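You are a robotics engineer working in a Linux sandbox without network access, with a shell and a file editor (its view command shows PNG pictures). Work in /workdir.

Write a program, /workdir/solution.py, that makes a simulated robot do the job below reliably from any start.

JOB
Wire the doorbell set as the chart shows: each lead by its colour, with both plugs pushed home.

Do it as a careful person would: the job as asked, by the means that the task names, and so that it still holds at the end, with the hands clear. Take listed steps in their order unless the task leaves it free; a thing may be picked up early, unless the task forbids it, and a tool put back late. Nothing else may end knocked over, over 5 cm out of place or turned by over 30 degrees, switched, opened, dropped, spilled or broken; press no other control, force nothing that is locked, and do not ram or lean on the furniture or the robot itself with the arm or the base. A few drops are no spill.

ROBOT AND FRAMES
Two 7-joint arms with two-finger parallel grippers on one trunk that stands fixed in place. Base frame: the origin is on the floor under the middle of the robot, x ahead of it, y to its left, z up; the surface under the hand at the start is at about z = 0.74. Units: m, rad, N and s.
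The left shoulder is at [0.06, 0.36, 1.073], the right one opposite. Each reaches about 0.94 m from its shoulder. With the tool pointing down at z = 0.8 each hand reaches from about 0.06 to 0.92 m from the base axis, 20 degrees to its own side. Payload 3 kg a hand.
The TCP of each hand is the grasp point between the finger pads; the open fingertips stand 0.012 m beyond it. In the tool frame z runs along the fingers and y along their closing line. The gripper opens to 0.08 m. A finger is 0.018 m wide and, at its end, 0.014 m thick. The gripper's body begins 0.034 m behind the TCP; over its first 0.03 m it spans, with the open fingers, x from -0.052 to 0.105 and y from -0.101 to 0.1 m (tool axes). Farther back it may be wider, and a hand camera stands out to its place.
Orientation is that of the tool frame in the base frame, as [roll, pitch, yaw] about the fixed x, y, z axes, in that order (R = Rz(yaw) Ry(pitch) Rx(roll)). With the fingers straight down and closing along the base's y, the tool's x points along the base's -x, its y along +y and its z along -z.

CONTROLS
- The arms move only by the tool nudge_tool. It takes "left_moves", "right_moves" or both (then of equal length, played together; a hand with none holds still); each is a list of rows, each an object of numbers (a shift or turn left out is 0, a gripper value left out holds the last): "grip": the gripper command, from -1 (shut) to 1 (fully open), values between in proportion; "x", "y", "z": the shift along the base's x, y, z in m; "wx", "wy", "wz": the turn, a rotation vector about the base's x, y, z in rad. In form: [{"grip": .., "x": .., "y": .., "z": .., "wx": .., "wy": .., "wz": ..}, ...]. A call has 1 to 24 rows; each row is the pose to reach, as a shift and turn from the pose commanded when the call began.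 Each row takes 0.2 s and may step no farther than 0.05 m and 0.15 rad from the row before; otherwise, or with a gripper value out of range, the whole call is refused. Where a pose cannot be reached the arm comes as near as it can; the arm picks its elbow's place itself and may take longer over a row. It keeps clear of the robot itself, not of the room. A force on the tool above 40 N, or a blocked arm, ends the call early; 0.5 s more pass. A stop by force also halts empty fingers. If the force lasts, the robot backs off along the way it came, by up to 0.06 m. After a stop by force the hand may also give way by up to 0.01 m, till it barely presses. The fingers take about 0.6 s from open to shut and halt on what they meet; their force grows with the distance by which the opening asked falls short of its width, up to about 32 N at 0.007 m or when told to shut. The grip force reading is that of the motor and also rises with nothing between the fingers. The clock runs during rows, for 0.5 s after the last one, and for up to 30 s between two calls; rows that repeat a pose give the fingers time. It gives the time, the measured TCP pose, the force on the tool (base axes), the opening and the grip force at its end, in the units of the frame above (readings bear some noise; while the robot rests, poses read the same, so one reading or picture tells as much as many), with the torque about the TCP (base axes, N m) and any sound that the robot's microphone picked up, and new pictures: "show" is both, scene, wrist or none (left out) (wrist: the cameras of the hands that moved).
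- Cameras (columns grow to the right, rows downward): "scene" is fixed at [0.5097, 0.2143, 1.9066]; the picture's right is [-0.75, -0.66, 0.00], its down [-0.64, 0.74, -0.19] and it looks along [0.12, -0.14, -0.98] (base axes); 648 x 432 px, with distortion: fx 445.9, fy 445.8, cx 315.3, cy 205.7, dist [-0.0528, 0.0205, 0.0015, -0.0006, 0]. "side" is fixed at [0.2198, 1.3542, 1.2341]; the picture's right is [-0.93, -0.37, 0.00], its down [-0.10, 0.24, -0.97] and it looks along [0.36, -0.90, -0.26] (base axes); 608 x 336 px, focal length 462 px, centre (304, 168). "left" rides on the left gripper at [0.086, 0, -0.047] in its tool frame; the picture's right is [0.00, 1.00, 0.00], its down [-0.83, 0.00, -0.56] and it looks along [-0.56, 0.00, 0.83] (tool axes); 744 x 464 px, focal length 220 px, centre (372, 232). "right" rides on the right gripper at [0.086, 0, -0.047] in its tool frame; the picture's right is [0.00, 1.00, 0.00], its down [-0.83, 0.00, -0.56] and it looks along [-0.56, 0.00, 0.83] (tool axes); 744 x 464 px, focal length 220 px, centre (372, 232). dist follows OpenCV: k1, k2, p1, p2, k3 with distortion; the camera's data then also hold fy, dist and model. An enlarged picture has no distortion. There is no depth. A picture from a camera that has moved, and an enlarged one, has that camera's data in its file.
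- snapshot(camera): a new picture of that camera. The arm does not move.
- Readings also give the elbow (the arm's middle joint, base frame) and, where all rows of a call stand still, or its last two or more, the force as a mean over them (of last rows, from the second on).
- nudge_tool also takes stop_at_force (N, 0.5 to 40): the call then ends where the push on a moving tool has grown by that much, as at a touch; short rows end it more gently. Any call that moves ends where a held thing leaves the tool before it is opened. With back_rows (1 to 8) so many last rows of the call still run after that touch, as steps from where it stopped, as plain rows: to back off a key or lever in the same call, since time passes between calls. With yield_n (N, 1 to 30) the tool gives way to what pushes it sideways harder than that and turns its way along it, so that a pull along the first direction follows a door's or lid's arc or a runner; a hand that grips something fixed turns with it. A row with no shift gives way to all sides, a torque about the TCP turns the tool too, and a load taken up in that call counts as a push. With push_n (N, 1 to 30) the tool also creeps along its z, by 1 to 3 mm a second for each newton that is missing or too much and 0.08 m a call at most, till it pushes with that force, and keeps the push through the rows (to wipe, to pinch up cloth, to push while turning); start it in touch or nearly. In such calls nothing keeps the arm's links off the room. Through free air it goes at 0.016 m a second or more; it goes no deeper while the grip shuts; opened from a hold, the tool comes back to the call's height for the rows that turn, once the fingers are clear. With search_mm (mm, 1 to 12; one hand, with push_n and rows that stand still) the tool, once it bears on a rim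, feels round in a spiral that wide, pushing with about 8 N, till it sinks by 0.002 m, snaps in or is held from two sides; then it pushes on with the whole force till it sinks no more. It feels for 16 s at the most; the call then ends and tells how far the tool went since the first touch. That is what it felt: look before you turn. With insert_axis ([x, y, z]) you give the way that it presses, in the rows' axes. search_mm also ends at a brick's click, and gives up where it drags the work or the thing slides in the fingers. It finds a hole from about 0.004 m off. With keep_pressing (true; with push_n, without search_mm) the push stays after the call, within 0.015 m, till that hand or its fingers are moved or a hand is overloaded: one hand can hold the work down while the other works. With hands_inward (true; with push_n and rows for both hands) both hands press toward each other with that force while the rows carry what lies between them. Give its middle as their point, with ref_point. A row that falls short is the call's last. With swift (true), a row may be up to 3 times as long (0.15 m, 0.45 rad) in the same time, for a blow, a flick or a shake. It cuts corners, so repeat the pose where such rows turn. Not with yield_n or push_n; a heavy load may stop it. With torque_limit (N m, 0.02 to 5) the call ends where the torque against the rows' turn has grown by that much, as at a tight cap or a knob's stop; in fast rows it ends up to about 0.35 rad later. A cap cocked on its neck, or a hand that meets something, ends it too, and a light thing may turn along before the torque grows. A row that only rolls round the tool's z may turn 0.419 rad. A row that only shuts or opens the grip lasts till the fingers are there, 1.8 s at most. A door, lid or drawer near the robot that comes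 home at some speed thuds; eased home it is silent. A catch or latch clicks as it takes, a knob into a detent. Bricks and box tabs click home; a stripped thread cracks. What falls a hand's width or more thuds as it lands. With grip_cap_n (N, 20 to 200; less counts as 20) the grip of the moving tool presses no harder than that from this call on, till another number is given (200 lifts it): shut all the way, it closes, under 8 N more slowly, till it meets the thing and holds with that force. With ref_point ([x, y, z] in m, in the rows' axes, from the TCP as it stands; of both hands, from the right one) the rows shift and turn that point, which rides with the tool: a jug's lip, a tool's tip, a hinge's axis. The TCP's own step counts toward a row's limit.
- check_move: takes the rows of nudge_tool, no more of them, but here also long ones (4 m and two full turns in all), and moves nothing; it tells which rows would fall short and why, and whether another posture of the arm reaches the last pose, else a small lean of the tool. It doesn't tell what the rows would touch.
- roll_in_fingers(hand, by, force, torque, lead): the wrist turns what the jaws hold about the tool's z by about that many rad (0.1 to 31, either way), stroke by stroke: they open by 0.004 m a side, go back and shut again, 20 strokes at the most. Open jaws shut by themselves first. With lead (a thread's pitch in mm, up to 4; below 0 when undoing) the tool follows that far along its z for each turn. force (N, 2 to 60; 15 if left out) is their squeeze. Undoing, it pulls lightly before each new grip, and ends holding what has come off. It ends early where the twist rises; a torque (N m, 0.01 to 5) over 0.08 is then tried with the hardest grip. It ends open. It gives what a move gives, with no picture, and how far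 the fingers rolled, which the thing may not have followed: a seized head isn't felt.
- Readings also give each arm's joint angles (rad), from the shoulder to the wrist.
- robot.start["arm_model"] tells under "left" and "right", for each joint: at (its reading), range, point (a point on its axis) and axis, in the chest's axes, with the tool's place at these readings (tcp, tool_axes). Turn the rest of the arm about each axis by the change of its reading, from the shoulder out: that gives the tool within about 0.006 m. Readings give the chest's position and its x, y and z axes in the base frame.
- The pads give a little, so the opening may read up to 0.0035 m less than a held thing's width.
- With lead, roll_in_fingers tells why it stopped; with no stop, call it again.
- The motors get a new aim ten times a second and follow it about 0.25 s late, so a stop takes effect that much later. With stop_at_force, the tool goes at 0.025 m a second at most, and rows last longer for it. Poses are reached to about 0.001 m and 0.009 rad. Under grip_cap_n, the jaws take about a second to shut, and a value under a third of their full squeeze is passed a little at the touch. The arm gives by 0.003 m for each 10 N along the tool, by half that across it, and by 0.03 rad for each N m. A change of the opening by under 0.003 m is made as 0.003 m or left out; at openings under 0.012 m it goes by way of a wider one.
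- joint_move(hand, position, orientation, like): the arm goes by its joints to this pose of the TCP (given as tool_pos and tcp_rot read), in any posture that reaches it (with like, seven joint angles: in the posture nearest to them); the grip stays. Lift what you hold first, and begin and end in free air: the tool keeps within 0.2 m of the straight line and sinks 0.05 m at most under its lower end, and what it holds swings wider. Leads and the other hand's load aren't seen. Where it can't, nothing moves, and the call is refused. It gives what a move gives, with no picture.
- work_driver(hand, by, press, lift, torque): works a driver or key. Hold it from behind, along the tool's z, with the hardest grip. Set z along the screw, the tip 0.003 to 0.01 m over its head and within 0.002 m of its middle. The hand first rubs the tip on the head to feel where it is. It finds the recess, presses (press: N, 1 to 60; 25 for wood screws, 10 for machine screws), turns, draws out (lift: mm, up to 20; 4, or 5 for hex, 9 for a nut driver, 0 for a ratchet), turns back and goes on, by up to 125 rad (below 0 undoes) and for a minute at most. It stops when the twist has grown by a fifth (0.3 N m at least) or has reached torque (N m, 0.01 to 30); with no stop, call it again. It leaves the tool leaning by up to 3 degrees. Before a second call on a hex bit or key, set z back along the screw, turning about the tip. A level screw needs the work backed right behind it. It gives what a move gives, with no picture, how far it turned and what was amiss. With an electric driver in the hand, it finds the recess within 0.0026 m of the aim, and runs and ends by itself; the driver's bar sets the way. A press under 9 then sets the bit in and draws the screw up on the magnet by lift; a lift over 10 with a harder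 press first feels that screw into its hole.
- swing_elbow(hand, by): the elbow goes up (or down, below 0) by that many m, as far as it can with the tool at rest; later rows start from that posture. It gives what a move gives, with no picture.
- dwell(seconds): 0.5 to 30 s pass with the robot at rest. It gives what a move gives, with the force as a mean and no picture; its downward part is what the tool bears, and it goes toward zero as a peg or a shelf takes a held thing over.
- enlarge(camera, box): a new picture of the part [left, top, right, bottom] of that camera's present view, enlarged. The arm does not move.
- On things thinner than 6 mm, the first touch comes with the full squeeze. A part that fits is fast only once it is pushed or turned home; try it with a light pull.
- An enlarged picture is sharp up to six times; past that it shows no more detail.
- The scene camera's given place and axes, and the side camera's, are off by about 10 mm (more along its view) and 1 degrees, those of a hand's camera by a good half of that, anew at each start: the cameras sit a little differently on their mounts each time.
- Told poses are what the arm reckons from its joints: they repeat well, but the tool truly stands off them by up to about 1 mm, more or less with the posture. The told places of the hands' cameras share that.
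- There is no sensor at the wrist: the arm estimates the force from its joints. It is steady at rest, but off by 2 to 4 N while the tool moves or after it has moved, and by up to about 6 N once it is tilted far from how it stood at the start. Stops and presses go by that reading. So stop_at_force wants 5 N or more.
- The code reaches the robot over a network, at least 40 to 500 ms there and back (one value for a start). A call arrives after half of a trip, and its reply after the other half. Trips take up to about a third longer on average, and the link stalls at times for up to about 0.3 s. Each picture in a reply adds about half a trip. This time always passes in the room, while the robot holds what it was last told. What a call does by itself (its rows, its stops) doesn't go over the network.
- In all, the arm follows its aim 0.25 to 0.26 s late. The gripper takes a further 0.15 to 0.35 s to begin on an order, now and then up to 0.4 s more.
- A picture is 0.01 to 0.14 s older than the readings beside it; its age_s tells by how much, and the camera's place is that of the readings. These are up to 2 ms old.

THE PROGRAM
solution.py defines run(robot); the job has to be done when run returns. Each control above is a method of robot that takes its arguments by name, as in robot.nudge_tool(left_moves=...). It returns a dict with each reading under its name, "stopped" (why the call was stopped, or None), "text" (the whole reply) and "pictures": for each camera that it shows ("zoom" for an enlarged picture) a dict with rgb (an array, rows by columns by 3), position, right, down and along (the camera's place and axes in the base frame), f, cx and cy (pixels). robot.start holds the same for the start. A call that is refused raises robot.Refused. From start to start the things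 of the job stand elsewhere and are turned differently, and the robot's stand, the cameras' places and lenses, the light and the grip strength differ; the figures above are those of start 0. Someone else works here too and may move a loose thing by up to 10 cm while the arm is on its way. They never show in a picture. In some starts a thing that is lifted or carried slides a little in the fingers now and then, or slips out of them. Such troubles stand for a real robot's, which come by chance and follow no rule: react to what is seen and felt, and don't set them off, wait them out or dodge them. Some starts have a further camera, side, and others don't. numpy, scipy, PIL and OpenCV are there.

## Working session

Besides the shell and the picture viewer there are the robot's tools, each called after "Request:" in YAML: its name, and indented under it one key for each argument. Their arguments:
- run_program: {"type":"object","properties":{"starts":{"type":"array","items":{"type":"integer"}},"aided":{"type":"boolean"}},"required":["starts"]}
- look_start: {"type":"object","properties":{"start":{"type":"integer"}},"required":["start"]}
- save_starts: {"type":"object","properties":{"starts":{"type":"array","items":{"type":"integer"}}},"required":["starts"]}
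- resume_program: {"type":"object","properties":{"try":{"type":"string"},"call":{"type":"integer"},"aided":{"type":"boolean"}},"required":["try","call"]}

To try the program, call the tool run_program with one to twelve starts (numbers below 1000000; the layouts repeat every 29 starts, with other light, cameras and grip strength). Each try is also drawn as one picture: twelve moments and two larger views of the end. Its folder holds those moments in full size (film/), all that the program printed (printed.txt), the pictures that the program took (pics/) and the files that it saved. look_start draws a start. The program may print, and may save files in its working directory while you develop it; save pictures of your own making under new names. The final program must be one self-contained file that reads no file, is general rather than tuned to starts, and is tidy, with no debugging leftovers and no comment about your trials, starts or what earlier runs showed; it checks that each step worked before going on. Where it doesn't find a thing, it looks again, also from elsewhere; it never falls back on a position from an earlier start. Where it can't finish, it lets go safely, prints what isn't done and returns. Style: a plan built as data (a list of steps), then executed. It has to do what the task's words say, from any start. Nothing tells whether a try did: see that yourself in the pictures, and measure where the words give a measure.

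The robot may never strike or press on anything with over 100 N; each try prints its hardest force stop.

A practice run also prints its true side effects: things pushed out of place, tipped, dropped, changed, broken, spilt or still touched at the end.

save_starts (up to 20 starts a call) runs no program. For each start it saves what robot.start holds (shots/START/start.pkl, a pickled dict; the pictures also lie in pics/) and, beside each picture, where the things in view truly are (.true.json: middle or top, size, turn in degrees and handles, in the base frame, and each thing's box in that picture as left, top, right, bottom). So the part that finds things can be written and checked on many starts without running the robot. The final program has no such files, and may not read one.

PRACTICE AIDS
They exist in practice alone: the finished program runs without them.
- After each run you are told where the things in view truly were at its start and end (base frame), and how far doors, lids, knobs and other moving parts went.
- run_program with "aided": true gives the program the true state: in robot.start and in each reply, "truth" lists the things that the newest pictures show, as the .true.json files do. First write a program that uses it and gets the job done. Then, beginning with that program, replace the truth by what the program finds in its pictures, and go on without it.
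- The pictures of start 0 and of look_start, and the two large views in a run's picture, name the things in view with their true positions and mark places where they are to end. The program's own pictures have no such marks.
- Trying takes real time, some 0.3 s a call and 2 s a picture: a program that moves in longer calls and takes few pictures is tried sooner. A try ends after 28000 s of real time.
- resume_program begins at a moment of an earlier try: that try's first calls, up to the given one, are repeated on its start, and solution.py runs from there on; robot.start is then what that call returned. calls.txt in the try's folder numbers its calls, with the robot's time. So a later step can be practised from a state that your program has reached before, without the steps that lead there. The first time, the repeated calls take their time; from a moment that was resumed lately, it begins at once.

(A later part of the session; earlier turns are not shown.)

```bash
cd /workdir && ls && wc -l src/*.py && cat src/a_head.py src/b_robot.py
```

```text
base.py
cal1_left.pkl
cal1_right.pkl
g.py
ld.py
m.py
mk.sh
mont.py
pics
rp.py
runs
shots
solution.py
src
start0
sv.py
t1.py
t10.py
t11.py
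t12.py
t13.py
t14.py
t2.py
t3.py
t4.py
t5.py
t6.py
t7.py
t8.py
t9.py
tr.py
view
  107 src/a_head.py
  119 src/b_robot.py
  124 src/c_sockets.py
  121 src/d_bench.py
   19 src/dev_rec.py
  151 src/e_plugs.py
  127 src/f_grasp.py
  228 src/g_job.py
   28 src/x_collect.py
   27 src/x_try.py
 1051 total
"""Wire the doorbell set as its chart shows.

The hands first calibrate their cameras on the brass rings of the sockets and read the chart. The
plan is then one step for each lead and a closing check of all plugs.

A pose is (x, y, z, yaw, pitch) in the base frame. A plug's frame has its origin in the middle of
the body and x toward the pin. A hand's frame has its origin at the TCP, x away from the camera,
y along the closing line and z from the fingertips to the wrist.
"""
import itertools

import cv2
import numpy as np
from scipy import ndimage
from scipy.optimize import least_squares, linear_sum_assignment
from scipy.sparse.csgraph import dijkstra
from scipy.spatial import cKDTree
from scipy.spatial.transform import Rotation

TABLE_Z = 0.74
SOCKET_HEIGHT = 0.030
SOCKET_COUNT = 8
RING_RADIUS = 0.0104
BOX_HALF_WIDTH, WIDE_BOX_DEPTH, BOX_HEIGHT, BOX_TOP_HEIGHT = 0.038, 0.11, 0.068, 0.034
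PLUG_HALF_LENGTH, PLUG_HALF_WIDTH, PIN_LENGTH = 0.015, 0.0075, 0.010
LEAD_LENGTH = 0.5
COLOURS = ("red", "green", "blue", "white")

SIDES = {"left": 1, "right": -1}
OPENING = 0.030
TOOL_TO_HAND = np.diag([-1.0, 1.0, -1.0])


class Failure(Exception):
    """A move or a check did not turn out as planned."""


# ---------------------------------------------------------------- geometry

def axes_of(pose):
    """The rotation matrix of a pose."""
    cy, sy, cp, sp = np.cos(pose[3]), np.sin(pose[3]), np.cos(pose[4]), np.sin(pose[4])
    return np.array([[cy * cp, -sy, -cy * sp], [sy * cp, cy, -sy * sp], [sp, 0.0, cp]])


def placed(pose, points):
    """Points given in the frame of a pose, in the base frame."""
    return np.asarray(points) @ axes_of(pose).T + pose[:3]


def moved(pose, x=0.0, y=0.0, z=0.0, yaw=0.0, pitch=0.0):
    return np.asarray(pose, float) + (x, y, z, yaw, pitch)


def wrapped(angle):
    return (angle + np.pi) % (2 * np.pi) - np.pi


def grid(xs, ys, zs):
    """All combinations of the coordinates, with the given ones that vary as leading axes."""
    return np.squeeze(np.stack(np.meshgrid(xs, ys, zs, indexing="ij"), -1)).astype(float)


class View:
    """A picture of a hand's camera. `fix` is the camera's shift and turn from its told place."""

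    def __init__(self, picture, fix):
        self.rgb = np.asarray(picture["rgb"], np.float32)
        self.focal = picture["f"]
        self.centre = np.array([picture["cx"], picture["cy"]])
        self.told_origin = np.array(picture["position"], float)
        told = np.column_stack([picture["right"], picture["down"], picture["along"]])
        self.told_axes = Rotation.from_matrix(told).as_matrix()
        self.correct(fix)

    def correct(self, fix):
        self.origin = self.told_origin + self.told_axes @ fix[:3]
        self.axes = self.told_axes @ Rotation.from_rotvec(fix[3:]).as_matrix()

    def project(self, points):
        local = (np.asarray(points) - self.origin) @ self.axes
        return self.centre + self.focal * local[..., :2] / np.maximum(local[..., 2:], 1e-3)

    def read(self, image, pixels, outside=0.0):
        """The values of an image at fractional pixels."""
        flat = (pixels.reshape(-1, 2) - 0.5).astype(np.float32)
        rows = np.resize(flat, (len(flat) // 1024 + 1, 1024, 2))
        values = cv2.remap(image, rows, None, cv2.INTER_LINEAR, borderValue=(outside,) * 4)
        return values.reshape(len(rows) * 1024, -1)[:len(flat)].reshape(pixels.shape[:-1] + image.shape[2:])

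    def sample(self, image, points, outside=0.0):
        """The values of an image where points of the room show in it."""
        return self.read(image, self.project(points), outside)

    def cover(self, solids, margin=0):
        """The mask of the pixels covered by convex solids, each given by its corners."""
        mask = np.zeros(self.rgb.shape[:2], np.uint8)
        for corners in solids:
            depth = (corners - self.origin) @ self.axes[:, 2] - 0.02
            cuts = [corners[i] + (corners[j] - corners[i]) * depth[i] / (depth[i] - depth[j])
                    for i in np.flatnonzero(depth > 0) for j in np.flatnonzero(depth <= 0)]
            if depth.max() > 0:
                pixels = self.project(np.vstack([corners[depth > 0], *cuts])) - 0.5
                cv2.fillConvexPoly(mask, cv2.convexHull(np.round(pixels).astype(np.int32)), 1)
        return cv2.dilate(mask, np.ones((2 * margin + 1,) * 2, np.uint8)) > 0


# ---------------------------------------------------------------- the robot

class Rig:
    """The two arms and their cameras, worked in terms of poses."""

    def __init__(self, robot):
        self.robot = robot
        self.reply = robot.start
        self.sounds = []
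        self.fix = {hand: np.zeros(6) for hand in SIDES}
        self.shoulder, self.wide, self.mount = {}, {}, {}
        for hand in SIDES:
            joint = robot.start["arm_model"][hand]["point"][0]
            self.shoulder[hand] = np.add(robot.start["chest position"], joint)
            self.wide[hand] = wide = View(robot.start["pictures"][hand], self.fix[hand])
            axes, tcp = self.axes(hand), self.pose(hand)[:3]
            self.mount[hand] = (axes.T @ (wide.origin - tcp), axes.T @ wide.axes)

    def axes(self, hand):
        return Rotation.from_euler("xyz", self.reply[hand + "_tcp_rot"]).as_matrix() @ TOOL_TO_HAND

    def pose(self, hand):
        """The measured pose, its yaw unwrapped the way the wrist is wound."""
        axes, tcp = self.axes(hand), self.reply[hand + "_tool_pos"]
        wound = self.bearing(hand, tcp) + SIDES[hand] * self.reply[hand + "_joint angles"][6]
        yaw = wound + wrapped(np.arctan2(-axes[0, 1], axes[1, 1]) - wound)
        return np.array([*tcp, yaw, np.arctan2(axes[2, 0], axes[2, 2])])

    def gap(self, hand):
        return self.reply[hand + "_finger_gap"]

    def bearing(self, hand, point):
        return np.arctan2(point[1] - self.shoulder[hand][1], point[0] - self.shoulder[hand][0])

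    def camera_in_hand(self, hand):
        """The calibrated place and axes of the camera in the hand's frame."""
        (origin, axes), fix = self.mount[hand], self.fix[hand]
        return origin + axes @ fix[:3], axes @ Rotation.from_rotvec(fix[3:]).as_matrix()

    def within_reach(self, hand, pose):
        """The pose with the yaw at which the wrist can take it, or None if the arm cannot."""
        side, bearing = SIDES[hand], self.bearing(hand, pose)
        wrist_turn = wrapped(side * (pose[3] - bearing) + 0.75) - 0.75
        flange = (placed(pose, (0, 0, 0.207)) - self.shoulder[hand]) @ axes_of(pose)
        stretch = np.hypot(np.hypot(flange[0], flange[1]) - 0.088, flange[2])
        if stretch > 0.70 or not -3.45 < wrist_turn < 1.9:
            return None
        return np.array([*pose[:3], bearing + side * wrist_turn, pose[4]])

    def nudge(self, **arguments):
        self.reply = self.robot.nudge_tool(**arguments)
        self.sounds += [line for line in self.reply["text"].splitlines() if line.startswith("heard")]
        return self.reply["stopped"]

    def move(self, paths, step=0.04, opening=None, show="none", **options):
        """Lead each hand of `paths` through its poses, all at once. Returns why it stopped early, if so."""
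        legs = {hand: np.array([self.pose(hand), *poses]) for hand, poses in paths.items()}
        tracks = {}
        for hand, poses in legs.items():
            tracks[hand] = []
            for start, end in zip(poses, poses[1:]):
                size = max(np.linalg.norm((end - start)[:3]) / step, np.linalg.norm((end - start)[3:]) / 0.11)
                tracks[hand] += list(np.linspace(start, end, int(size) + 2)[1:])
        count = max(map(len, tracks.values())) + 1
        base = {hand: (legs[hand][0, :3], self.axes(hand)) for hand in paths}
        for first in range(0, count, 22):
            moves = {}
            for hand, track in tracks.items():
                poses = (track + [track[-1]] * count)[first:min(first + 22, count)]
                moves[hand + "_moves"] = [self.row(base[hand], pose, opening) for pose in poses]
                base[hand] = (poses[-1][:3], axes_of(poses[-1]))
            stopped = self.nudge(show=show if first + 22 >= count else "none", **moves, **options)
            if stopped:
                return stopped
        return None

    @staticmethod
    def row(base, pose, opening):
        turn = Rotation.from_matrix(axes_of(pose) @ base[1].T).as_rotvec()
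        row = dict(zip(("x", "y", "z", "wx", "wy", "wz"), map(float, (*(pose[:3] - base[0]), *turn))))
        return row if opening is None else dict(row, grip=opening / 0.04 - 1)

    def go(self, hand, pose, **options):
        """Move through free air and make sure that the hand arrives."""
        for _ in range(2):
            stopped = self.move({hand: [pose]}, **options)
            error = np.abs(self.pose(hand) - pose)
            if error[:3].max() < 0.003 and error[3:].max() < 0.04:
                return
            if stopped:
                break
        raise Failure(f"the {hand} hand did not arrive")

    def open_to(self, hand, opening):
        self.nudge(**{hand + "_moves": [{"grip": opening / 0.04 - 1}]})

    def view(self, hand, picture):
        view = View(picture, self.fix[hand])
        view.hand, view.hand_pose, view.gap = hand, self.pose(hand), self.gap(hand)
        return view

    def look_from(self, poses, **options):
        """Bring each hand of `poses` to its pose and return the wide views from there."""
        stopped = self.move({hand: [pose] for hand, pose in poses.items()}, show="wrist", **options)
        if stopped:
            raise Failure(f"the hands were stopped on the way to look ({stopped})")
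        return [self.view(hand, self.reply["pictures"][hand]) for hand in poses]

    def close_up(self, hand, point, zoom):
        """An enlarged view around a point, from where the hand stands."""
        wide, (origin, axes) = self.wide[hand], self.camera_in_hand(hand)
        local = ((np.asarray(point) - self.pose(hand)[:3]) @ self.axes(hand) - origin) @ axes
        size = np.array(wide.rgb.shape[1::-1])
        half = size / (2 * zoom)
        middle = np.clip(wide.centre + wide.focal * local[:2] / local[2], half, size - half)
        box = [int(round(edge)) for edge in (*(middle - half), *(middle + half))]
        return self.view(hand, self.robot.enlarge(camera=hand, box=box)["pictures"]["zoom"])
```

```bash
cd /workdir && cat src/c_sockets.py src/d_bench.py
```

```text
# ---------------------------------------------------------------- sockets and camera calibration

def brassiness(view):
    return view.rgb @ np.array([0.5, 0.7, -0.4], np.float32)


def fit_ring(view, brass, centre):
    """The centre of the ring near `centre`, its distance judged by its size, or None if it is no ring."""
    angles = np.linspace(0, 2 * np.pi, 48, endpoint=False)
    spokes = np.column_stack([0 * angles, np.cos(angles), np.sin(angles)])
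    design = np.column_stack([spokes[:, 1:], np.ones(len(angles))])
    radii = np.arange(0.006, 0.0145, 0.0002)
    for _ in range(3):
        profiles = view.sample(brass, centre + spokes[:, None] * radii[:, None])
        if profiles.min() <= 0 or np.median(profiles[:, 0]) < 1.15 * np.median(profiles[:, -1]):
            return None
        fall = -ndimage.gaussian_filter1d(profiles, 2, axis=1, order=1)
        weight = np.maximum(fall - 0.5 * fall.max(1, keepdims=True), 0) + 1e-9
        edge = weight @ radii / weight.sum(1)
        good = np.ones(len(edge), bool)
        for _ in range(4):
            circle = np.linalg.lstsq(design[good], edge[good], rcond=None)[0]
            error = np.abs(design @ circle - edge)
            good = error < max(0.0003, 2 * np.median(error))
        centre = view.origin + (centre + (0, *circle[:2]) - view.origin) * RING_RADIUS / circle[2]
    return centre if np.percentile(error, 85) < 0.0005 else None


def find_rings(view, face_xs):
    """The centres of the socket rings on upright faces near the planes x = face_xs."""
    radius = np.hypot(*np.mgrid[-14:15, -14:15]) * 0.001
    template = cv2.GaussianBlur(((radius < RING_RADIUS) & (radius > 0.003)).astype(np.float32), (0, 0), 1.0)
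    brass, height, rings = brassiness(view), TABLE_Z + SOCKET_HEIGHT, []
    for x in face_xs:
        plane = grid(x, np.arange(-0.7, 0.7, 0.001), height + np.arange(-0.045, 0.045, 0.001))
        match = cv2.matchTemplate(view.sample(brass, plane), template, cv2.TM_CCOEFF_NORMED)
        for i, j in zip(*np.nonzero((match == ndimage.maximum_filter(match, 15)) & (match > 0.72))):
            ring = fit_ring(view, brass, plane[i + 14, j + 14])
            if ring is not None and abs(ring[2] - height) < 0.03:
                if all(abs(ring[1] - other[1]) > 0.02 for other in rings):
                    rings.append(ring)
    return rings


def adjust(sightings, fix):
    """Bundle adjustment: the sockets' centres and the cameras' fixes that explain the sightings.

    A sighting is a view and the pixel of a ring in it; `sightings` has a list of them for each socket.
    Returns the centres, the fixes and, for each sighting, its error in pixels.
    """
    hands = list(fix)
    flat = [(index, view, pixel) for index, group in enumerate(sightings) for view, pixel, _ in group]
    socket = np.array([index for index, _, _ in flat])
    camera = np.array([hands.index(view.hand) for _, view, _ in flat])
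    origins = np.array([view.told_origin for _, view, _ in flat])
    axes = np.array([view.told_axes for _, view, _ in flat])
    focal = np.array([[view.focal] for _, view, _ in flat])
    seen = np.array([pixel - view.centre for _, view, pixel in flat])

    def errors(unknown):
        fixes, centres = unknown[:12].reshape(2, 6)[camera], unknown[12:].reshape(-1, 3)[socket]
        local = np.einsum("nij,ni->nj", axes, centres - origins) - fixes[:, :3]
        local = Rotation.from_rotvec(-fixes[:, 3:]).apply(local)
        return np.append(focal * local[:, :2] / local[:, 2:] - seen, unknown[:12] * 10)

    guess = [np.median([ring for _, _, ring in group], axis=0) for group in sightings]
    start = np.concatenate([fix[hand] for hand in hands] + guess)
    best = least_squares(errors, start, x_scale=0.001, loss="soft_l1", f_scale=0.3)
    error = np.linalg.norm(best.fun[:-12].reshape(-1, 2), axis=1)
    return best.x[12:].reshape(-1, 3), dict(zip(hands, best.x[:12].reshape(2, 6))), error


def group_rings(views, face_x, slant):
    """The rings seen at no more than a slant, by socket from right to left; those seen once are dropped."""
    rays = [(view, ring - view.origin) for view in views for ring in find_rings(view, [face_x])]
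    rays = [(view, ray) for view, ray in rays if abs(ray[1]) < slant * ray[0]]
    if not rays:
        raise Failure("the sockets were not found again")
    face_x = np.median([view.origin[0] + ray[0] for view, ray in rays])
    rings = [(view, view.origin + ray * (face_x - view.origin[0]) / ray[0]) for view, ray in rays]
    groups = []
    for view, ring in sorted(rings, key=lambda sighting: sighting[1][1]):
        if not groups or ring[1] - groups[-1][-1][2][1] > 0.018:
            groups.append([])
        groups[-1].append((view, view.project(ring), ring))
    return [group for group in groups if len(group) > 1]


def find_sockets(rig):
    """Look at the row of sockets from several poses and calibrate both cameras on them.

    Returns the sockets' centres, from right to left, and the views.
    """
    for x, y, z in ((0.52, 0.2, 0.92), (0.58, 0.3, 0.92), (0.46, 0.25, 0.95)):
        views = rig.look_from({hand: (x, side * y, z, 0, 0.5) for hand, side in SIDES.items()}, opening=OPENING)
        rings = np.array([ring for view in views for ring in find_rings(view, np.arange(0.6, 0.95, 0.02))])
        if len(rings) >= 6:
            break
    else:
        raise Failure("the sockets were not found")
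    face_x = np.median(rings[:, 0])
    along = rings[np.abs(rings[:, 0] - face_x) < 0.03, 1]
    middle_y = (along.min() + along.max()) / 2

    rounds = [[(-0.13, 0.20, 0.88, 0.0, 0.8), (-0.12, 0.19, 0.87, 0.6, 0.4), (-0.11, 0.20, 0.87, 0.0, 0.2),
               (-0.11, 0.28, 0.87, -0.6, 0.4), (-0.12, 0.30, 0.87, 0.0, 0.5)],
              [(-0.16, 0.35, 0.86, 0.3, 0.5), (-0.16, 0.17, 0.86, -0.3, 0.5)],
              [(-0.10, 0.24, 0.88, 0.2, 0.4), (-0.20, 0.22, 0.86, 0.0, 0.3)]]
    for poses in rounds:
        for x, y, z, yaw, pitch in poses:
            views += rig.look_from({hand: (face_x + x, middle_y + side * y, z, side * yaw, pitch)
                                    for hand, side in SIDES.items()})
        by_hand = [[view for view in views if view.hand == hand] for hand in SIDES]
        for batches, slant in ((by_hand, 1.2), ([views], 2.0)):
            groups = [group for batch in batches for group in group_rings(batch, face_x, slant)]
            sockets, rig.fix, error = adjust(groups, rig.fix)
            face_x = np.median(sockets[:, 0])
            for view in views:
                view.correct(rig.fix[view.hand])
        if len(sockets) == SOCKET_COUNT and np.percentile(error, 80) < 1.2:
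            return sockets, views
    raise Failure(f"{len(sockets)} sockets were found instead of {SOCKET_COUNT}")


# ---------------------------------------------------------------- the table, the boxes and the hand

def block(xs, ys, zs):
    return grid(xs, ys, zs).reshape(-1, 3)


def hand_solids(gap):
    """Convex solids that hold what a hand's camera sees of its own hand, in the hand's frame."""
    fingers = [np.vstack([block((-0.009, 0.009), (side * gap / 2, side * (gap / 2 + 0.015)), -0.012),
                          block((-0.011, 0.011), (side * gap / 2, side * (gap / 2 + 0.020)), 0.010),
                          block((-0.013, 0.013), (side * gap / 2, side * (gap / 2 + 0.038)), 0.035)])
               for side in (1, -1)]
    return fingers + [block((-0.022, 0.022), (-0.1, 0.1), (0.033, 0.06))]


def hand_points(gap):
    """Points on the underside of a hand, in its frame."""
    across = np.linspace(-0.1, 0.1, 21)
    return np.vstack([*hand_solids(gap)[:2], block((-0.018, 0.018), across, 0.034), block((-0.03, 0.03), across, 0.06),
                      block((0.03, 0.053), (-0.02, 0, 0.02), 0.045),
                      block(np.linspace(-0.11, -0.06, 4), (-0.025, 0, 0.025), 0.033)])


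class Bench:
    """The table and the row of boxes, as they follow from the sockets."""

    def __init__(self, sockets):
        self.face_x, height = np.median(sockets, axis=0)[::2]
        self.sockets = block(self.face_x, sockets[:, 1], height)
        self.table_z = height - SOCKET_HEIGHT
        self.middle_y = sockets[:, 1].mean()
        self.table = np.array([[self.face_x - 0.25, self.middle_y - 0.45], [self.face_x, self.middle_y + 0.45]])
        rows = np.split(sockets[:, 1], np.flatnonzero(np.diff(sockets[:, 1]) > 2 * BOX_HALF_WIDTH) + 1)
        self.boxes, self.tops = [], []
        for ys in rows:
            depth = 2 * BOX_HALF_WIDTH if len(ys) == 1 else WIDE_BOX_DEPTH
            self.boxes.append(block((self.face_x, self.face_x + depth), (ys[0] - BOX_HALF_WIDTH, ys[-1] + BOX_HALF_WIDTH),
                                    (self.table_z, self.table_z + BOX_HEIGHT)))
            if len(ys) == 1:
                self.tops.append(self.boxes[-1] + block((0.006, -0.006), (0.006, -0.006), (BOX_HEIGHT, BOX_TOP_HEIGHT)))
        self.chart_zone = block((self.face_x + 0.13, self.face_x + 0.4), self.middle_y + np.array([-0.4, 0.4]),
                                (self.table_z, self.table_z + 0.3))

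    def seat(self, socket):
        """The pose of a plug that is home in a socket."""
        return np.array([*self.sockets[socket] - (PLUG_HALF_LENGTH, 0, 0), 0, 0])

    def has_top(self, socket):
        return any(top[0, 1] < self.sockets[socket, 1] < top[-1, 1] for top in self.tops)

    def plane(self, pitch, height, area=None):
        """A grid of points at a height above the table, or above an area of it."""
        return grid(*(np.arange(*ends, pitch) for ends in np.transpose(self.table if area is None else area)),
                    self.table_z + height)

    def above_boxes(self, poses):
        """The poses of a hand, raised until the way through them is clear of the boxes."""
        for _ in range(25):
            way = np.linspace(poses[0], poses[-1], 1 + 14 * (len(poses) - 1))
            if all(self.clearance(placed(pose, hand_points(OPENING))) > 0.012 for pose in way):
                break
            poses = [moved(pose, z=0.005) for pose in poses]
        return poses

    def clearance(self, points):
        """The least distance of the points from the boxes and the chart."""
        solids = np.array([*self.boxes, *self.tops, self.chart_zone])
        outside = np.maximum(solids[:, :1] - points, points - solids[:, -1:])
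        return np.linalg.norm(np.maximum(outside, 0), axis=2).min()

    def on_table(self, point, margin=0.0):
        return bool(np.all(point[:2] > self.table[0] + margin) and np.all(point[:2] < self.table[1] - margin))

    def measure_table(self, views):
        """Find the table's edges in the views."""
        xs, ys = self.face_x + np.arange(-0.5, 0.22, 0.004), self.middle_y + np.arange(-0.9, 0.9, 0.004)
        plane = grid(xs, ys, self.table_z)
        seen = np.any([view.sample(np.float32(self.tints(view)[-1]), plane) > 0.5 for view in views], axis=0)
        along_x, along_y = xs[seen.sum(1) > 60], ys[seen.sum(0) > 30]
        if len(along_x) and len(along_y):
            self.table = np.array([[along_x[0], along_y[0]], [along_x[-1], along_y[-1]]])

    def tints(self, view):
        """Redness, blueness and lightness against the table; the masks of what is hidden, and of bare table."""
        scale = view.focal / 220
        hand = view.cover([placed(view.hand_pose, solid) for solid in hand_solids(view.gap)], int(3 * scale))
        hidden = hand | view.cover([*self.boxes, *self.tops, self.chart_zone], int(2 * scale))
        logs = np.log(cv2.GaussianBlur(view.rgb, (0, 0), 0.7) + 3)
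        tints = np.stack([logs[..., 0] - logs[..., 1], logs[..., 2] - logs[..., 1], logs[..., 1]], -1)
        top = self.table_mask(view) & ~hidden
        red, blue, light = np.moveaxis(tints - np.median(tints[top if top.any() else ...].reshape(-1, 3)[::7], 0), -1, 0)
        bare = (np.abs(red) < 0.13) & (blue - 0.25 * light < 0.22) & ~hidden
        return red, blue, light, ~top, bare

    def table_mask(self, view):
        rows, columns = np.indices(view.rgb.shape[:2]) + 0.5
        rays = np.stack([columns - view.centre[0], rows - view.centre[1], 0 * rows + view.focal], -1) @ view.axes.T
        spots = view.origin[:2] + rays[..., :2] * (self.table_z - view.origin[2]) / np.minimum(rays[..., 2:], -1e-6)
        return np.all((spots > self.table[0] + 0.002) & (spots < self.table[1] - 0.002), axis=-1)

    def paint(self, view):
        """Give the view its `shares`: for each colour, how far a pixel shows it; NaN where no table would show."""
        red, blue, light, hidden, bare = self.tints(view)
        bare, window = np.float32(bare & ~hidden), (int(0.23 * view.focal),) * 2

        def local(tint):
            return tint - cv2.blur(tint * bare, window) / (cv2.blur(bare, window) + 0.02)

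        def over(value, width):
            return np.clip(value / width + 0.5, 0, 1)

        shares = {"red": over(red - 0.35, 0.2),
                  "green": over(-red - 0.30, 0.2) * over(0.38 - blue, 0.1),
                  "blue": over(local(blue - 0.6 * light) - 0.68, 0.16) * over(blue - 0.38, 0.1) * over(-red - 0.08, 0.06)}
        near_blue = cv2.dilate(shares["blue"], np.ones((5, 5), np.uint8))
        shares["white"] = (over(local(blue - 0.25 * light) - 0.18, 0.1) * over(0.2 - np.abs(red + 0.1), 0.1)
                           * over(local(light) + 0.8, 0.2) * (1 - near_blue))
        view.shares = {name: np.where(hidden, np.nan, share).astype(np.float32) for name, share in shares.items()}
        return view
```

```bash
cd /workdir && cat src/e_plugs.py src/f_grasp.py
```

```text
# ---------------------------------------------------------------- finding plugs

PLUG_RIM = [(0.0035 * np.sign([np.cos(corner), np.sin(corner)]) + 0.004 * np.array([np.cos(corner + turn), np.sin(corner + turn)]))
            for corner in np.pi * np.array([0.25, 0.75, 1.25, 1.75]) for turn in np.pi * np.linspace(-0.25, 0.25, 4)]
PLUG_BODY = np.array([(x, *point) for x in (-PLUG_HALF_LENGTH, PLUG_HALF_LENGTH) for point in PLUG_RIM])


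def outline(view, colour, plug, reach):
    """Points on the outline of a plug's body, their outward steps of 1 m in pixels, and the colour across it."""
    pixels = view.project(placed(plug, PLUG_BODY))
    hull = cv2.convexHull(pixels.astype(np.float32), returnPoints=False).ravel()
    hull = np.append(hull, hull[0])
    edges = np.diff(pixels[hull], axis=0)
    lengths = np.linalg.norm(edges, axis=1) + 1e-9
    way = np.append(0, np.cumsum(lengths))
    stations = (np.arange(60) + 0.5) / 60 * way[-1]
    points = np.column_stack([np.interp(stations, way, column) for column in PLUG_BODY[hull].T])
    scale = view.focal / max((plug[:3] - view.origin) @ view.axes[:, 2], 0.02)
    outward = (edges[:, ::-1] * (1, -1) * scale / lengths[:, None])[np.searchsorted(way, stations) - 1]
    across = view.project(placed(plug, points))[:, None] + outward[:, None] * np.linspace(-reach, reach, 21)[:, None]
    return points, outward, view.read(view.shares[colour], across, np.nan)


def likeness(views, colour, plug):
    """How well the views show a plug's body there, up to 1, and how much of its outline they show."""
    rises, fills = [], []
    for view in views:
        profiles = outline(view, colour, plug, 0.0025)[2]
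        rises.append(profiles[:, 0] - profiles[:, -1])
        fills.append(view.sample(view.shares[colour], placed(plug, block((-0.01, 0, 0.01), (-0.003, 0.003), 0)), np.nan))
    rises, fills = (values[np.isfinite(values)] for values in (np.concatenate(rises), np.concatenate(fills)))
    return (rises.sum() / max(len(rises), 45)) * (fills.mean() if len(fills) else 0.0), len(rises) / 60


def fit_plug(views, colour, guess, slack):
    """The pose near `guess` whose outline fits the views; `slack` tells how far each figure may be off."""
    plug, steps = np.array(guess, float), np.array([1e-4, 1e-4, 1e-4, 1e-2, 1e-2])
    for reach in (0.006, 0.005, 0.004, 0.003, 0.002, 0.002, 0.002):
        rows, errors = [np.diag(1 / slack)], [(guess - plug) / slack]
        for view in views:
            points, outward, profiles = outline(view, colour, plug, reach)
            good = (profiles[:, 0] > 0.6) & (profiles[:, -1] < 0.4) & np.isfinite(profiles.sum(1))
            error = (profiles[good].mean(1) - 0.5) * 2 * reach
            pixels = [view.project(placed(plug + step, points[good])) for step in (0, *np.diag(steps))]
            slope = np.sum((np.array(pixels[1:]) - pixels[0]) * outward[good], 2).T / steps / np.sum(outward[0] ** 2)
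            weight = 1 / (0.001 + 2 / np.linalg.norm(outward[0])) / np.hypot(1, 4 * error / reach)
            rows.append(slope * weight[:, None])
            errors.append(error * weight)
        plug += np.linalg.lstsq(np.vstack(rows), np.concatenate(errors), rcond=None)[0]
    return plug


def tail(views, colour, plug):
    """How much the views show of a strain relief and a cable behind the plug."""
    sleeve = placed(plug, block((-0.018, -0.020, -0.022), (-0.002, 0, 0.002), 0))
    cable = placed(plug, grid((-0.028, -0.031, -0.034), np.linspace(-0.004, 0.004, 7), -0.001))
    total = 0.0
    for view in views:
        share = view.shares[colour]
        total += np.nan_to_num(view.sample(share, sleeve, np.nan), nan=0.5).mean()
        total += np.nan_to_num(view.sample(share, cable, np.nan), nan=0.5).max(1).mean()
    return total


def turned_round(plug):
    return np.array([*plug[:3], wrapped(plug[3] + np.pi), -plug[4]])


def lying_plugs(bench, views, colour, area=None):
    """The plugs of a colour that lie on the table, or on the given area of it, the clearest first."""
    pitch = 0.0015
    plane = bench.plane(pitch, PLUG_HALF_WIDTH, area)
    slack = np.array([0.03, 0.03, 0.003, 1.0, 0.1])
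    found = []
    for view in views:
        steep = np.linalg.norm(plane[..., :2] - view.origin[:2], axis=-1) < 2.2 * (view.origin[2] - bench.table_z)
        thickness = ndimage.distance_transform_edt((view.sample(view.shares[colour], plane) > 0.5) & steep) * pitch
        cores = ndimage.uniform_filter(thickness, 7)
        for spot in plane[(cores == ndimage.maximum_filter(cores, 11)) & (thickness > 0.0045) & (thickness < 0.02)]:
            if any(np.linalg.norm(spot - plug[:3]) < 0.012 and score > 0.78 for score, plug in found):
                continue
            guesses = [np.array([*spot, yaw, 0]) for yaw in np.arange(0, np.pi, np.pi / 12)]
            plug = max(guesses, key=lambda guess: likeness([view], colour, guess)[0])
            guesses = [np.append(placed(plug, (x, 0, 0)), plug[3:]) for x in np.linspace(-0.009, 0.009, 7)]
            plug = max(guesses, key=lambda guess: likeness([view], colour, guess)[0])
            plug = fit_plug(views, colour, fit_plug([view], colour, plug, slack), slack)
            score = likeness(views, colour, plug)[0]
            lead = (tail(views, colour, plug) - tail(views, colour, turned_round(plug))) / len(views)
            if score + min(abs(lead), 0.3) > 0.7:
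                found.append((score, plug if lead > 0 else turned_round(plug)))
    plugs = []
    for _, plug in sorted(found, key=lambda entry: -entry[0]):
        if all(np.linalg.norm(plug[:3] - other[:3]) > 0.012 for other in plugs):
            plugs.append(plug)
    return plugs


class Layout:
    """Where the leads lie on the table, as a set of views shows them."""

    PITCH = 0.002

    def __init__(self, bench, views):
        self.plane = bench.plane(self.PITCH, 0.003)
        self.masks = {}
        for colour in COLOURS:
            shares = np.array([view.sample(view.shares[colour], self.plane, np.nan) for view in views])
            distance = np.array([np.linalg.norm(self.plane - view.origin, axis=-1) for view in views])
            self.masks[colour] = np.choose(np.argmin(distance + np.isnan(shares), axis=0), shares) > 0.4

    def distance_from(self, colours):
        """A function that gives the distance of places from the leads of these colours."""
        distance = ndimage.distance_transform_edt(~np.any([self.masks[colour] for colour in colours], axis=0))

        def at(points):
            cells = (points - self.plane[0, 0])[:, :2].T / self.PITCH
            return ndimage.map_coordinates(distance, cells, order=0, mode="nearest") * self.PITCH
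        return at

    def follow(self, colour, start):
        """The points of a lead, and the way to each along the lead from near `start`; short gaps are bridged."""
        parts, _ = ndimage.label(self.masks[colour], np.ones((3, 3)))
        cells = np.nonzero(self.masks[colour] & (np.bincount(parts.ravel())[parts] > 25))
        points = self.plane[cells]
        if not len(points):
            raise Failure(f"the {colour} lead is not to be seen")
        tree = cKDTree(points)
        links = tree.sparse_distance_matrix(tree, 0.025, output_type="coo_matrix")
        links.data += 6 * np.maximum(links.data - 0.01, 0)
        return points, dijkstra(links, indices=tree.query(start[:3])[1])

    def far_end(self, colour, start):
        """A pose for the place where a lead is last seen when followed from `start`."""
        points, way = self.follow(colour, start)
        way[np.isinf(way)] = 0
        end = points[np.argmax(way)]
        heading = end - points[way > way.max() - 0.04].mean(0)
        return np.array([*end[:2], end[2] + PLUG_HALF_WIDTH - 0.003, np.arctan2(heading[1], heading[0]), 0])

    def handles(self, colour, plug):
        """Places behind a plug where its cable runs by itself: the way there, the place, the cable's direction."""
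        points, way = self.follow(colour, plug)
        for reach in np.arange(0.045, 0.26, 0.015):
            stretch = points[np.abs(way - reach) < 0.004]
            if len(stretch):
                near = points[np.linalg.norm(points - stretch[0], axis=1) < 0.014, :2]
                spread, directions = np.linalg.eigh(np.cov(near.T) if len(near) > 5 else np.eye(2))
                if spread[0] < 0.003 ** 2 and spread[1] > 0.005 ** 2:
                    yield reach, near.mean(0), np.arctan2(directions[1, 1], directions[0, 1])


# ---------------------------------------------------------------- planning grasps

#        the width held, the opening beforehand, the least and most gap of a good hold, the tips' height
WAYS = {"sides": (0.015, 0.030, 0.0115, 0.0162, 0.0043),
        "ends": (0.030, 0.045, 0.0100, 0.0400, 0.0100),
        "cable": (0.004, 0.024, 0.0012, 0.0060, 0.0008)}


class Grasp:
    """A way to hold a lying plug: `place` and `turn` are those of the fingertips in the plug's frame."""

    def __init__(self, hand, way, place, turn, tilt, cost=0.0):
        self.hand, self.way, self.place, self.turn, self.tilt, self.cost = hand, way, place, turn, tilt, cost
        self.width, self.opening, self.least_gap, self.most_gap, self.tip_height = WAYS[way]
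        self.kind = (hand, way, round(place[0], 2), round(turn, 1))

    def pose_at(self, plug):
        """The hand's pose when it holds the plug in this way."""
        pose = np.array([0, 0, 0, plug[3] + self.turn, self.tilt + plug[4] * np.cos(self.turn)])
        lowest = 0.012 * np.cos(self.tilt) + (0.004 if self.way == "ends" else 0.009) * abs(np.sin(self.tilt))
        corner = np.sign(self.tilt) * 0.012 * max(abs(self.tilt) - 0.25, 0)
        pose[:3] = placed(plug, (*self.place, self.tip_height + lowest - PLUG_HALF_WIDTH))
        pose[:2] -= (axes_of(pose) @ (-corner, 0, -0.008))[:2]
        return pose

    def footprints(self, plug):
        """Points under the open fingertips and on their way as they close."""
        across = np.linspace(self.width / 2 + 0.004, self.opening / 2 + 0.014, 5)
        return placed(self.pose_at(plug), block((-0.009, -0.003, 0.003, 0.009), np.append(across, -across), -0.012))


def fitting_grasps(bench, socket):
    """The grasps from which a plug can be pushed into the socket, the camera behind the plug or ahead of it."""
    tilts = (0.33, -0.62) if bench.has_top(socket) else (0.25, -0.35)
    return [Grasp(hand, "sides", (along, 0), turn, tilt, 0.2 * turn + 100 * abs(along + 0.005))
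            for hand in SIDES for turn, tilt in zip((0, np.pi), tilts) for along in (-0.005, -0.009)]


def shifting_grasps(plug, handles):
    """The grasps that serve to lay a plug elsewhere."""
    for hand in SIDES:
        for turn, tilt, along in itertools.product((0, np.pi), (0.2, 0.0, -0.2, 0.35), (0, -0.008, 0.008)):
            yield Grasp(hand, "sides", (along, 0), turn, tilt, abs(tilt - 0.1) + 40 * abs(along))
        for side, skew, tilt in itertools.product((-1, 1), (0, -0.2, 0.2, -0.4, 0.4), (0.0, 0.15, 0.3, 0.45)):
            yield Grasp(hand, "ends", (0, 0), side * np.pi / 2 + skew, tilt, 1 + 2 * tilt + 4 * abs(skew))
        for (reach, place, yaw), turn, tilt in itertools.product(handles, (0, np.pi), (0.0, 0.2, -0.2)):
            local = (place - plug[:2]) @ axes_of(plug)[:2, :2]
            yield Grasp(hand, "cable", local, yaw + turn - plug[3], tilt, 1.5 + 15 * reach + 2 * abs(tilt))


def crowding(points, plugs, room):
    """How deep the points come into the room around the plugs, in m."""
    depth = 0.0
    for plug in plugs:
        local = np.abs((points - plug[:3]) @ axes_of(plug))
        depth += max(0.0, room - np.linalg.norm(np.maximum(local - (0.022, 0.0075, 0.0075), 0), axis=1).min())
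    return depth


class Planner:
    """Chooses how to get one plug to its socket.

    `others` are all other plugs, `anchor` is the lead's seated plug, if any, and `spent` holds the
    costs added to the ways and kinds of grasp that were tried in vain.
    """

    def __init__(self, rig, bench, layout, colour, socket, others, anchor, spent):
        self.rig, self.bench, self.layout, self.colour, self.socket = rig, bench, layout, colour, socket
        self.others, self.anchor, self.spent = others, anchor, spent
        self.room = layout.distance_from([other for other in COLOURS if other != colour])
        self.fitting = [grasp for grasp in fitting_grasps(bench, socket)
                        if rig.within_reach(grasp.hand, grasp.pose_at(bench.seat(socket))) is not None]

    def hindrance(self, grasp, plug, goal):
        """The cost of having the hand at the plug on the way to a goal; infinite where it cannot be there."""
        pose, end = (self.rig.within_reach(grasp.hand, grasp.pose_at(place)) for place in (plug, goal))
        if pose is None or end is None:
            return np.inf
        points = placed(pose, hand_points(grasp.opening))
        room = self.bench.clearance(points)
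        if room < 0.005:
            return np.inf
        prints = grasp.footprints(plug)
        on_cables = np.mean(self.room(prints) < 0.002)
        covered = grasp.way != "cable" and self.room(placed(plug, block(grasp.place[0] + np.linspace(-0.01, 0.01, 5), 0, 0))).min() < 0.005
        return (100 * max(0.0, 0.012 - room) + 2500 * crowding(np.vstack([points, prints]), self.others, 0.003)
                + (25 if grasp.way == "cable" else 3) * on_cables + 5 * covered + 4 * (abs(end[3] - pose[3]) > 3.3))

    def effort(self, grasp, plug, goal):
        return grasp.cost + self.spent.get(grasp.way, 0) + self.spent.get(grasp.kind, 0) + self.hindrance(grasp, plug, goal)

    def spots(self, plug):
        """Places to lay the plug, each with a cost: free, well before the boxes, and reached by pulling the lead."""
        bench, trail = self.bench, placed(plug, (-0.12, 0, 0))
        for x, y, turn in block(bench.face_x - np.arange(0.13, 0.22, 0.02), bench.middle_y + np.arange(-0.45, 0.46, 0.025),
                                np.linspace(-1.2, 1.2, 7)):
            spot = np.array([x, y, bench.table_z + PLUG_HALF_WIDTH, plug[3] + turn, 0])
            rear, pull = placed(spot, (-0.04, 0, 0)), spot[:2] - trail[:2]
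            if bench.on_table(rear, 0.04) and (self.anchor is None or np.linalg.norm(rear - self.anchor[:3]) < 0.7 * LEAD_LENGTH):
                around = placed(spot, block((-0.04, -0.02, 0, 0.02), (-0.018, 0, 0.018), 0))
                yield (200 * np.maximum(0.02 - self.room(around), 0).mean() + 100 * crowding(around, self.others, 0.035)
                       + 2 * np.linalg.norm((spot - plug)[:2]) + 30 * max(0.0, 0.035 - np.linalg.norm((spot - plug)[:2]))
                       + 2 * abs(y - bench.sockets[self.socket, 1]) + 15 * max(0.0, 0.13 - np.linalg.norm(pull))
                       + abs(wrapped(spot[3] - np.arctan2(pull[1], pull[0]))) + 0.4 * abs(turn)), spot

    def choose(self, plug):
        """The cost, the grasp, and the spot to lay the plug on; None for that if it goes straight to its socket."""
        seat = self.bench.seat(self.socket)
        best = min(((self.effort(grasp, plug, seat) + abs(plug[1] - self.rig.shoulder[grasp.hand][1]), grasp, None)
                    for grasp in self.fitting), key=lambda option: option[0])
        if best[0] < 4:
            return best
        handles = list(self.layout.handles(self.colour, plug))
        shifts = sorted(((self.effort(grasp, plug, plug), grasp) for grasp in shifting_grasps(plug, handles)),
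                        key=lambda entry: entry[0])
        for cost, spot in sorted(self.spots(plug), key=lambda entry: entry[0]):
            if 2 + cost + shifts[0][0] >= best[0]:
                break
            cost += 2 + sum(min(1.5, *(self.hindrance(grasp, moved(spot, x=0.005, yaw=swing), seat) for grasp in self.fitting[::2]))
                            * weight for swing, weight in ((0, 3), (-0.5, 1), (0.5, 1)))
            for effort, grasp in shifts[:60]:
                if cost + effort >= best[0]:
                    break
                best = min(best, (cost + effort + self.hindrance(grasp, spot, plug), grasp, spot), key=lambda option: option[0])
        return best
```

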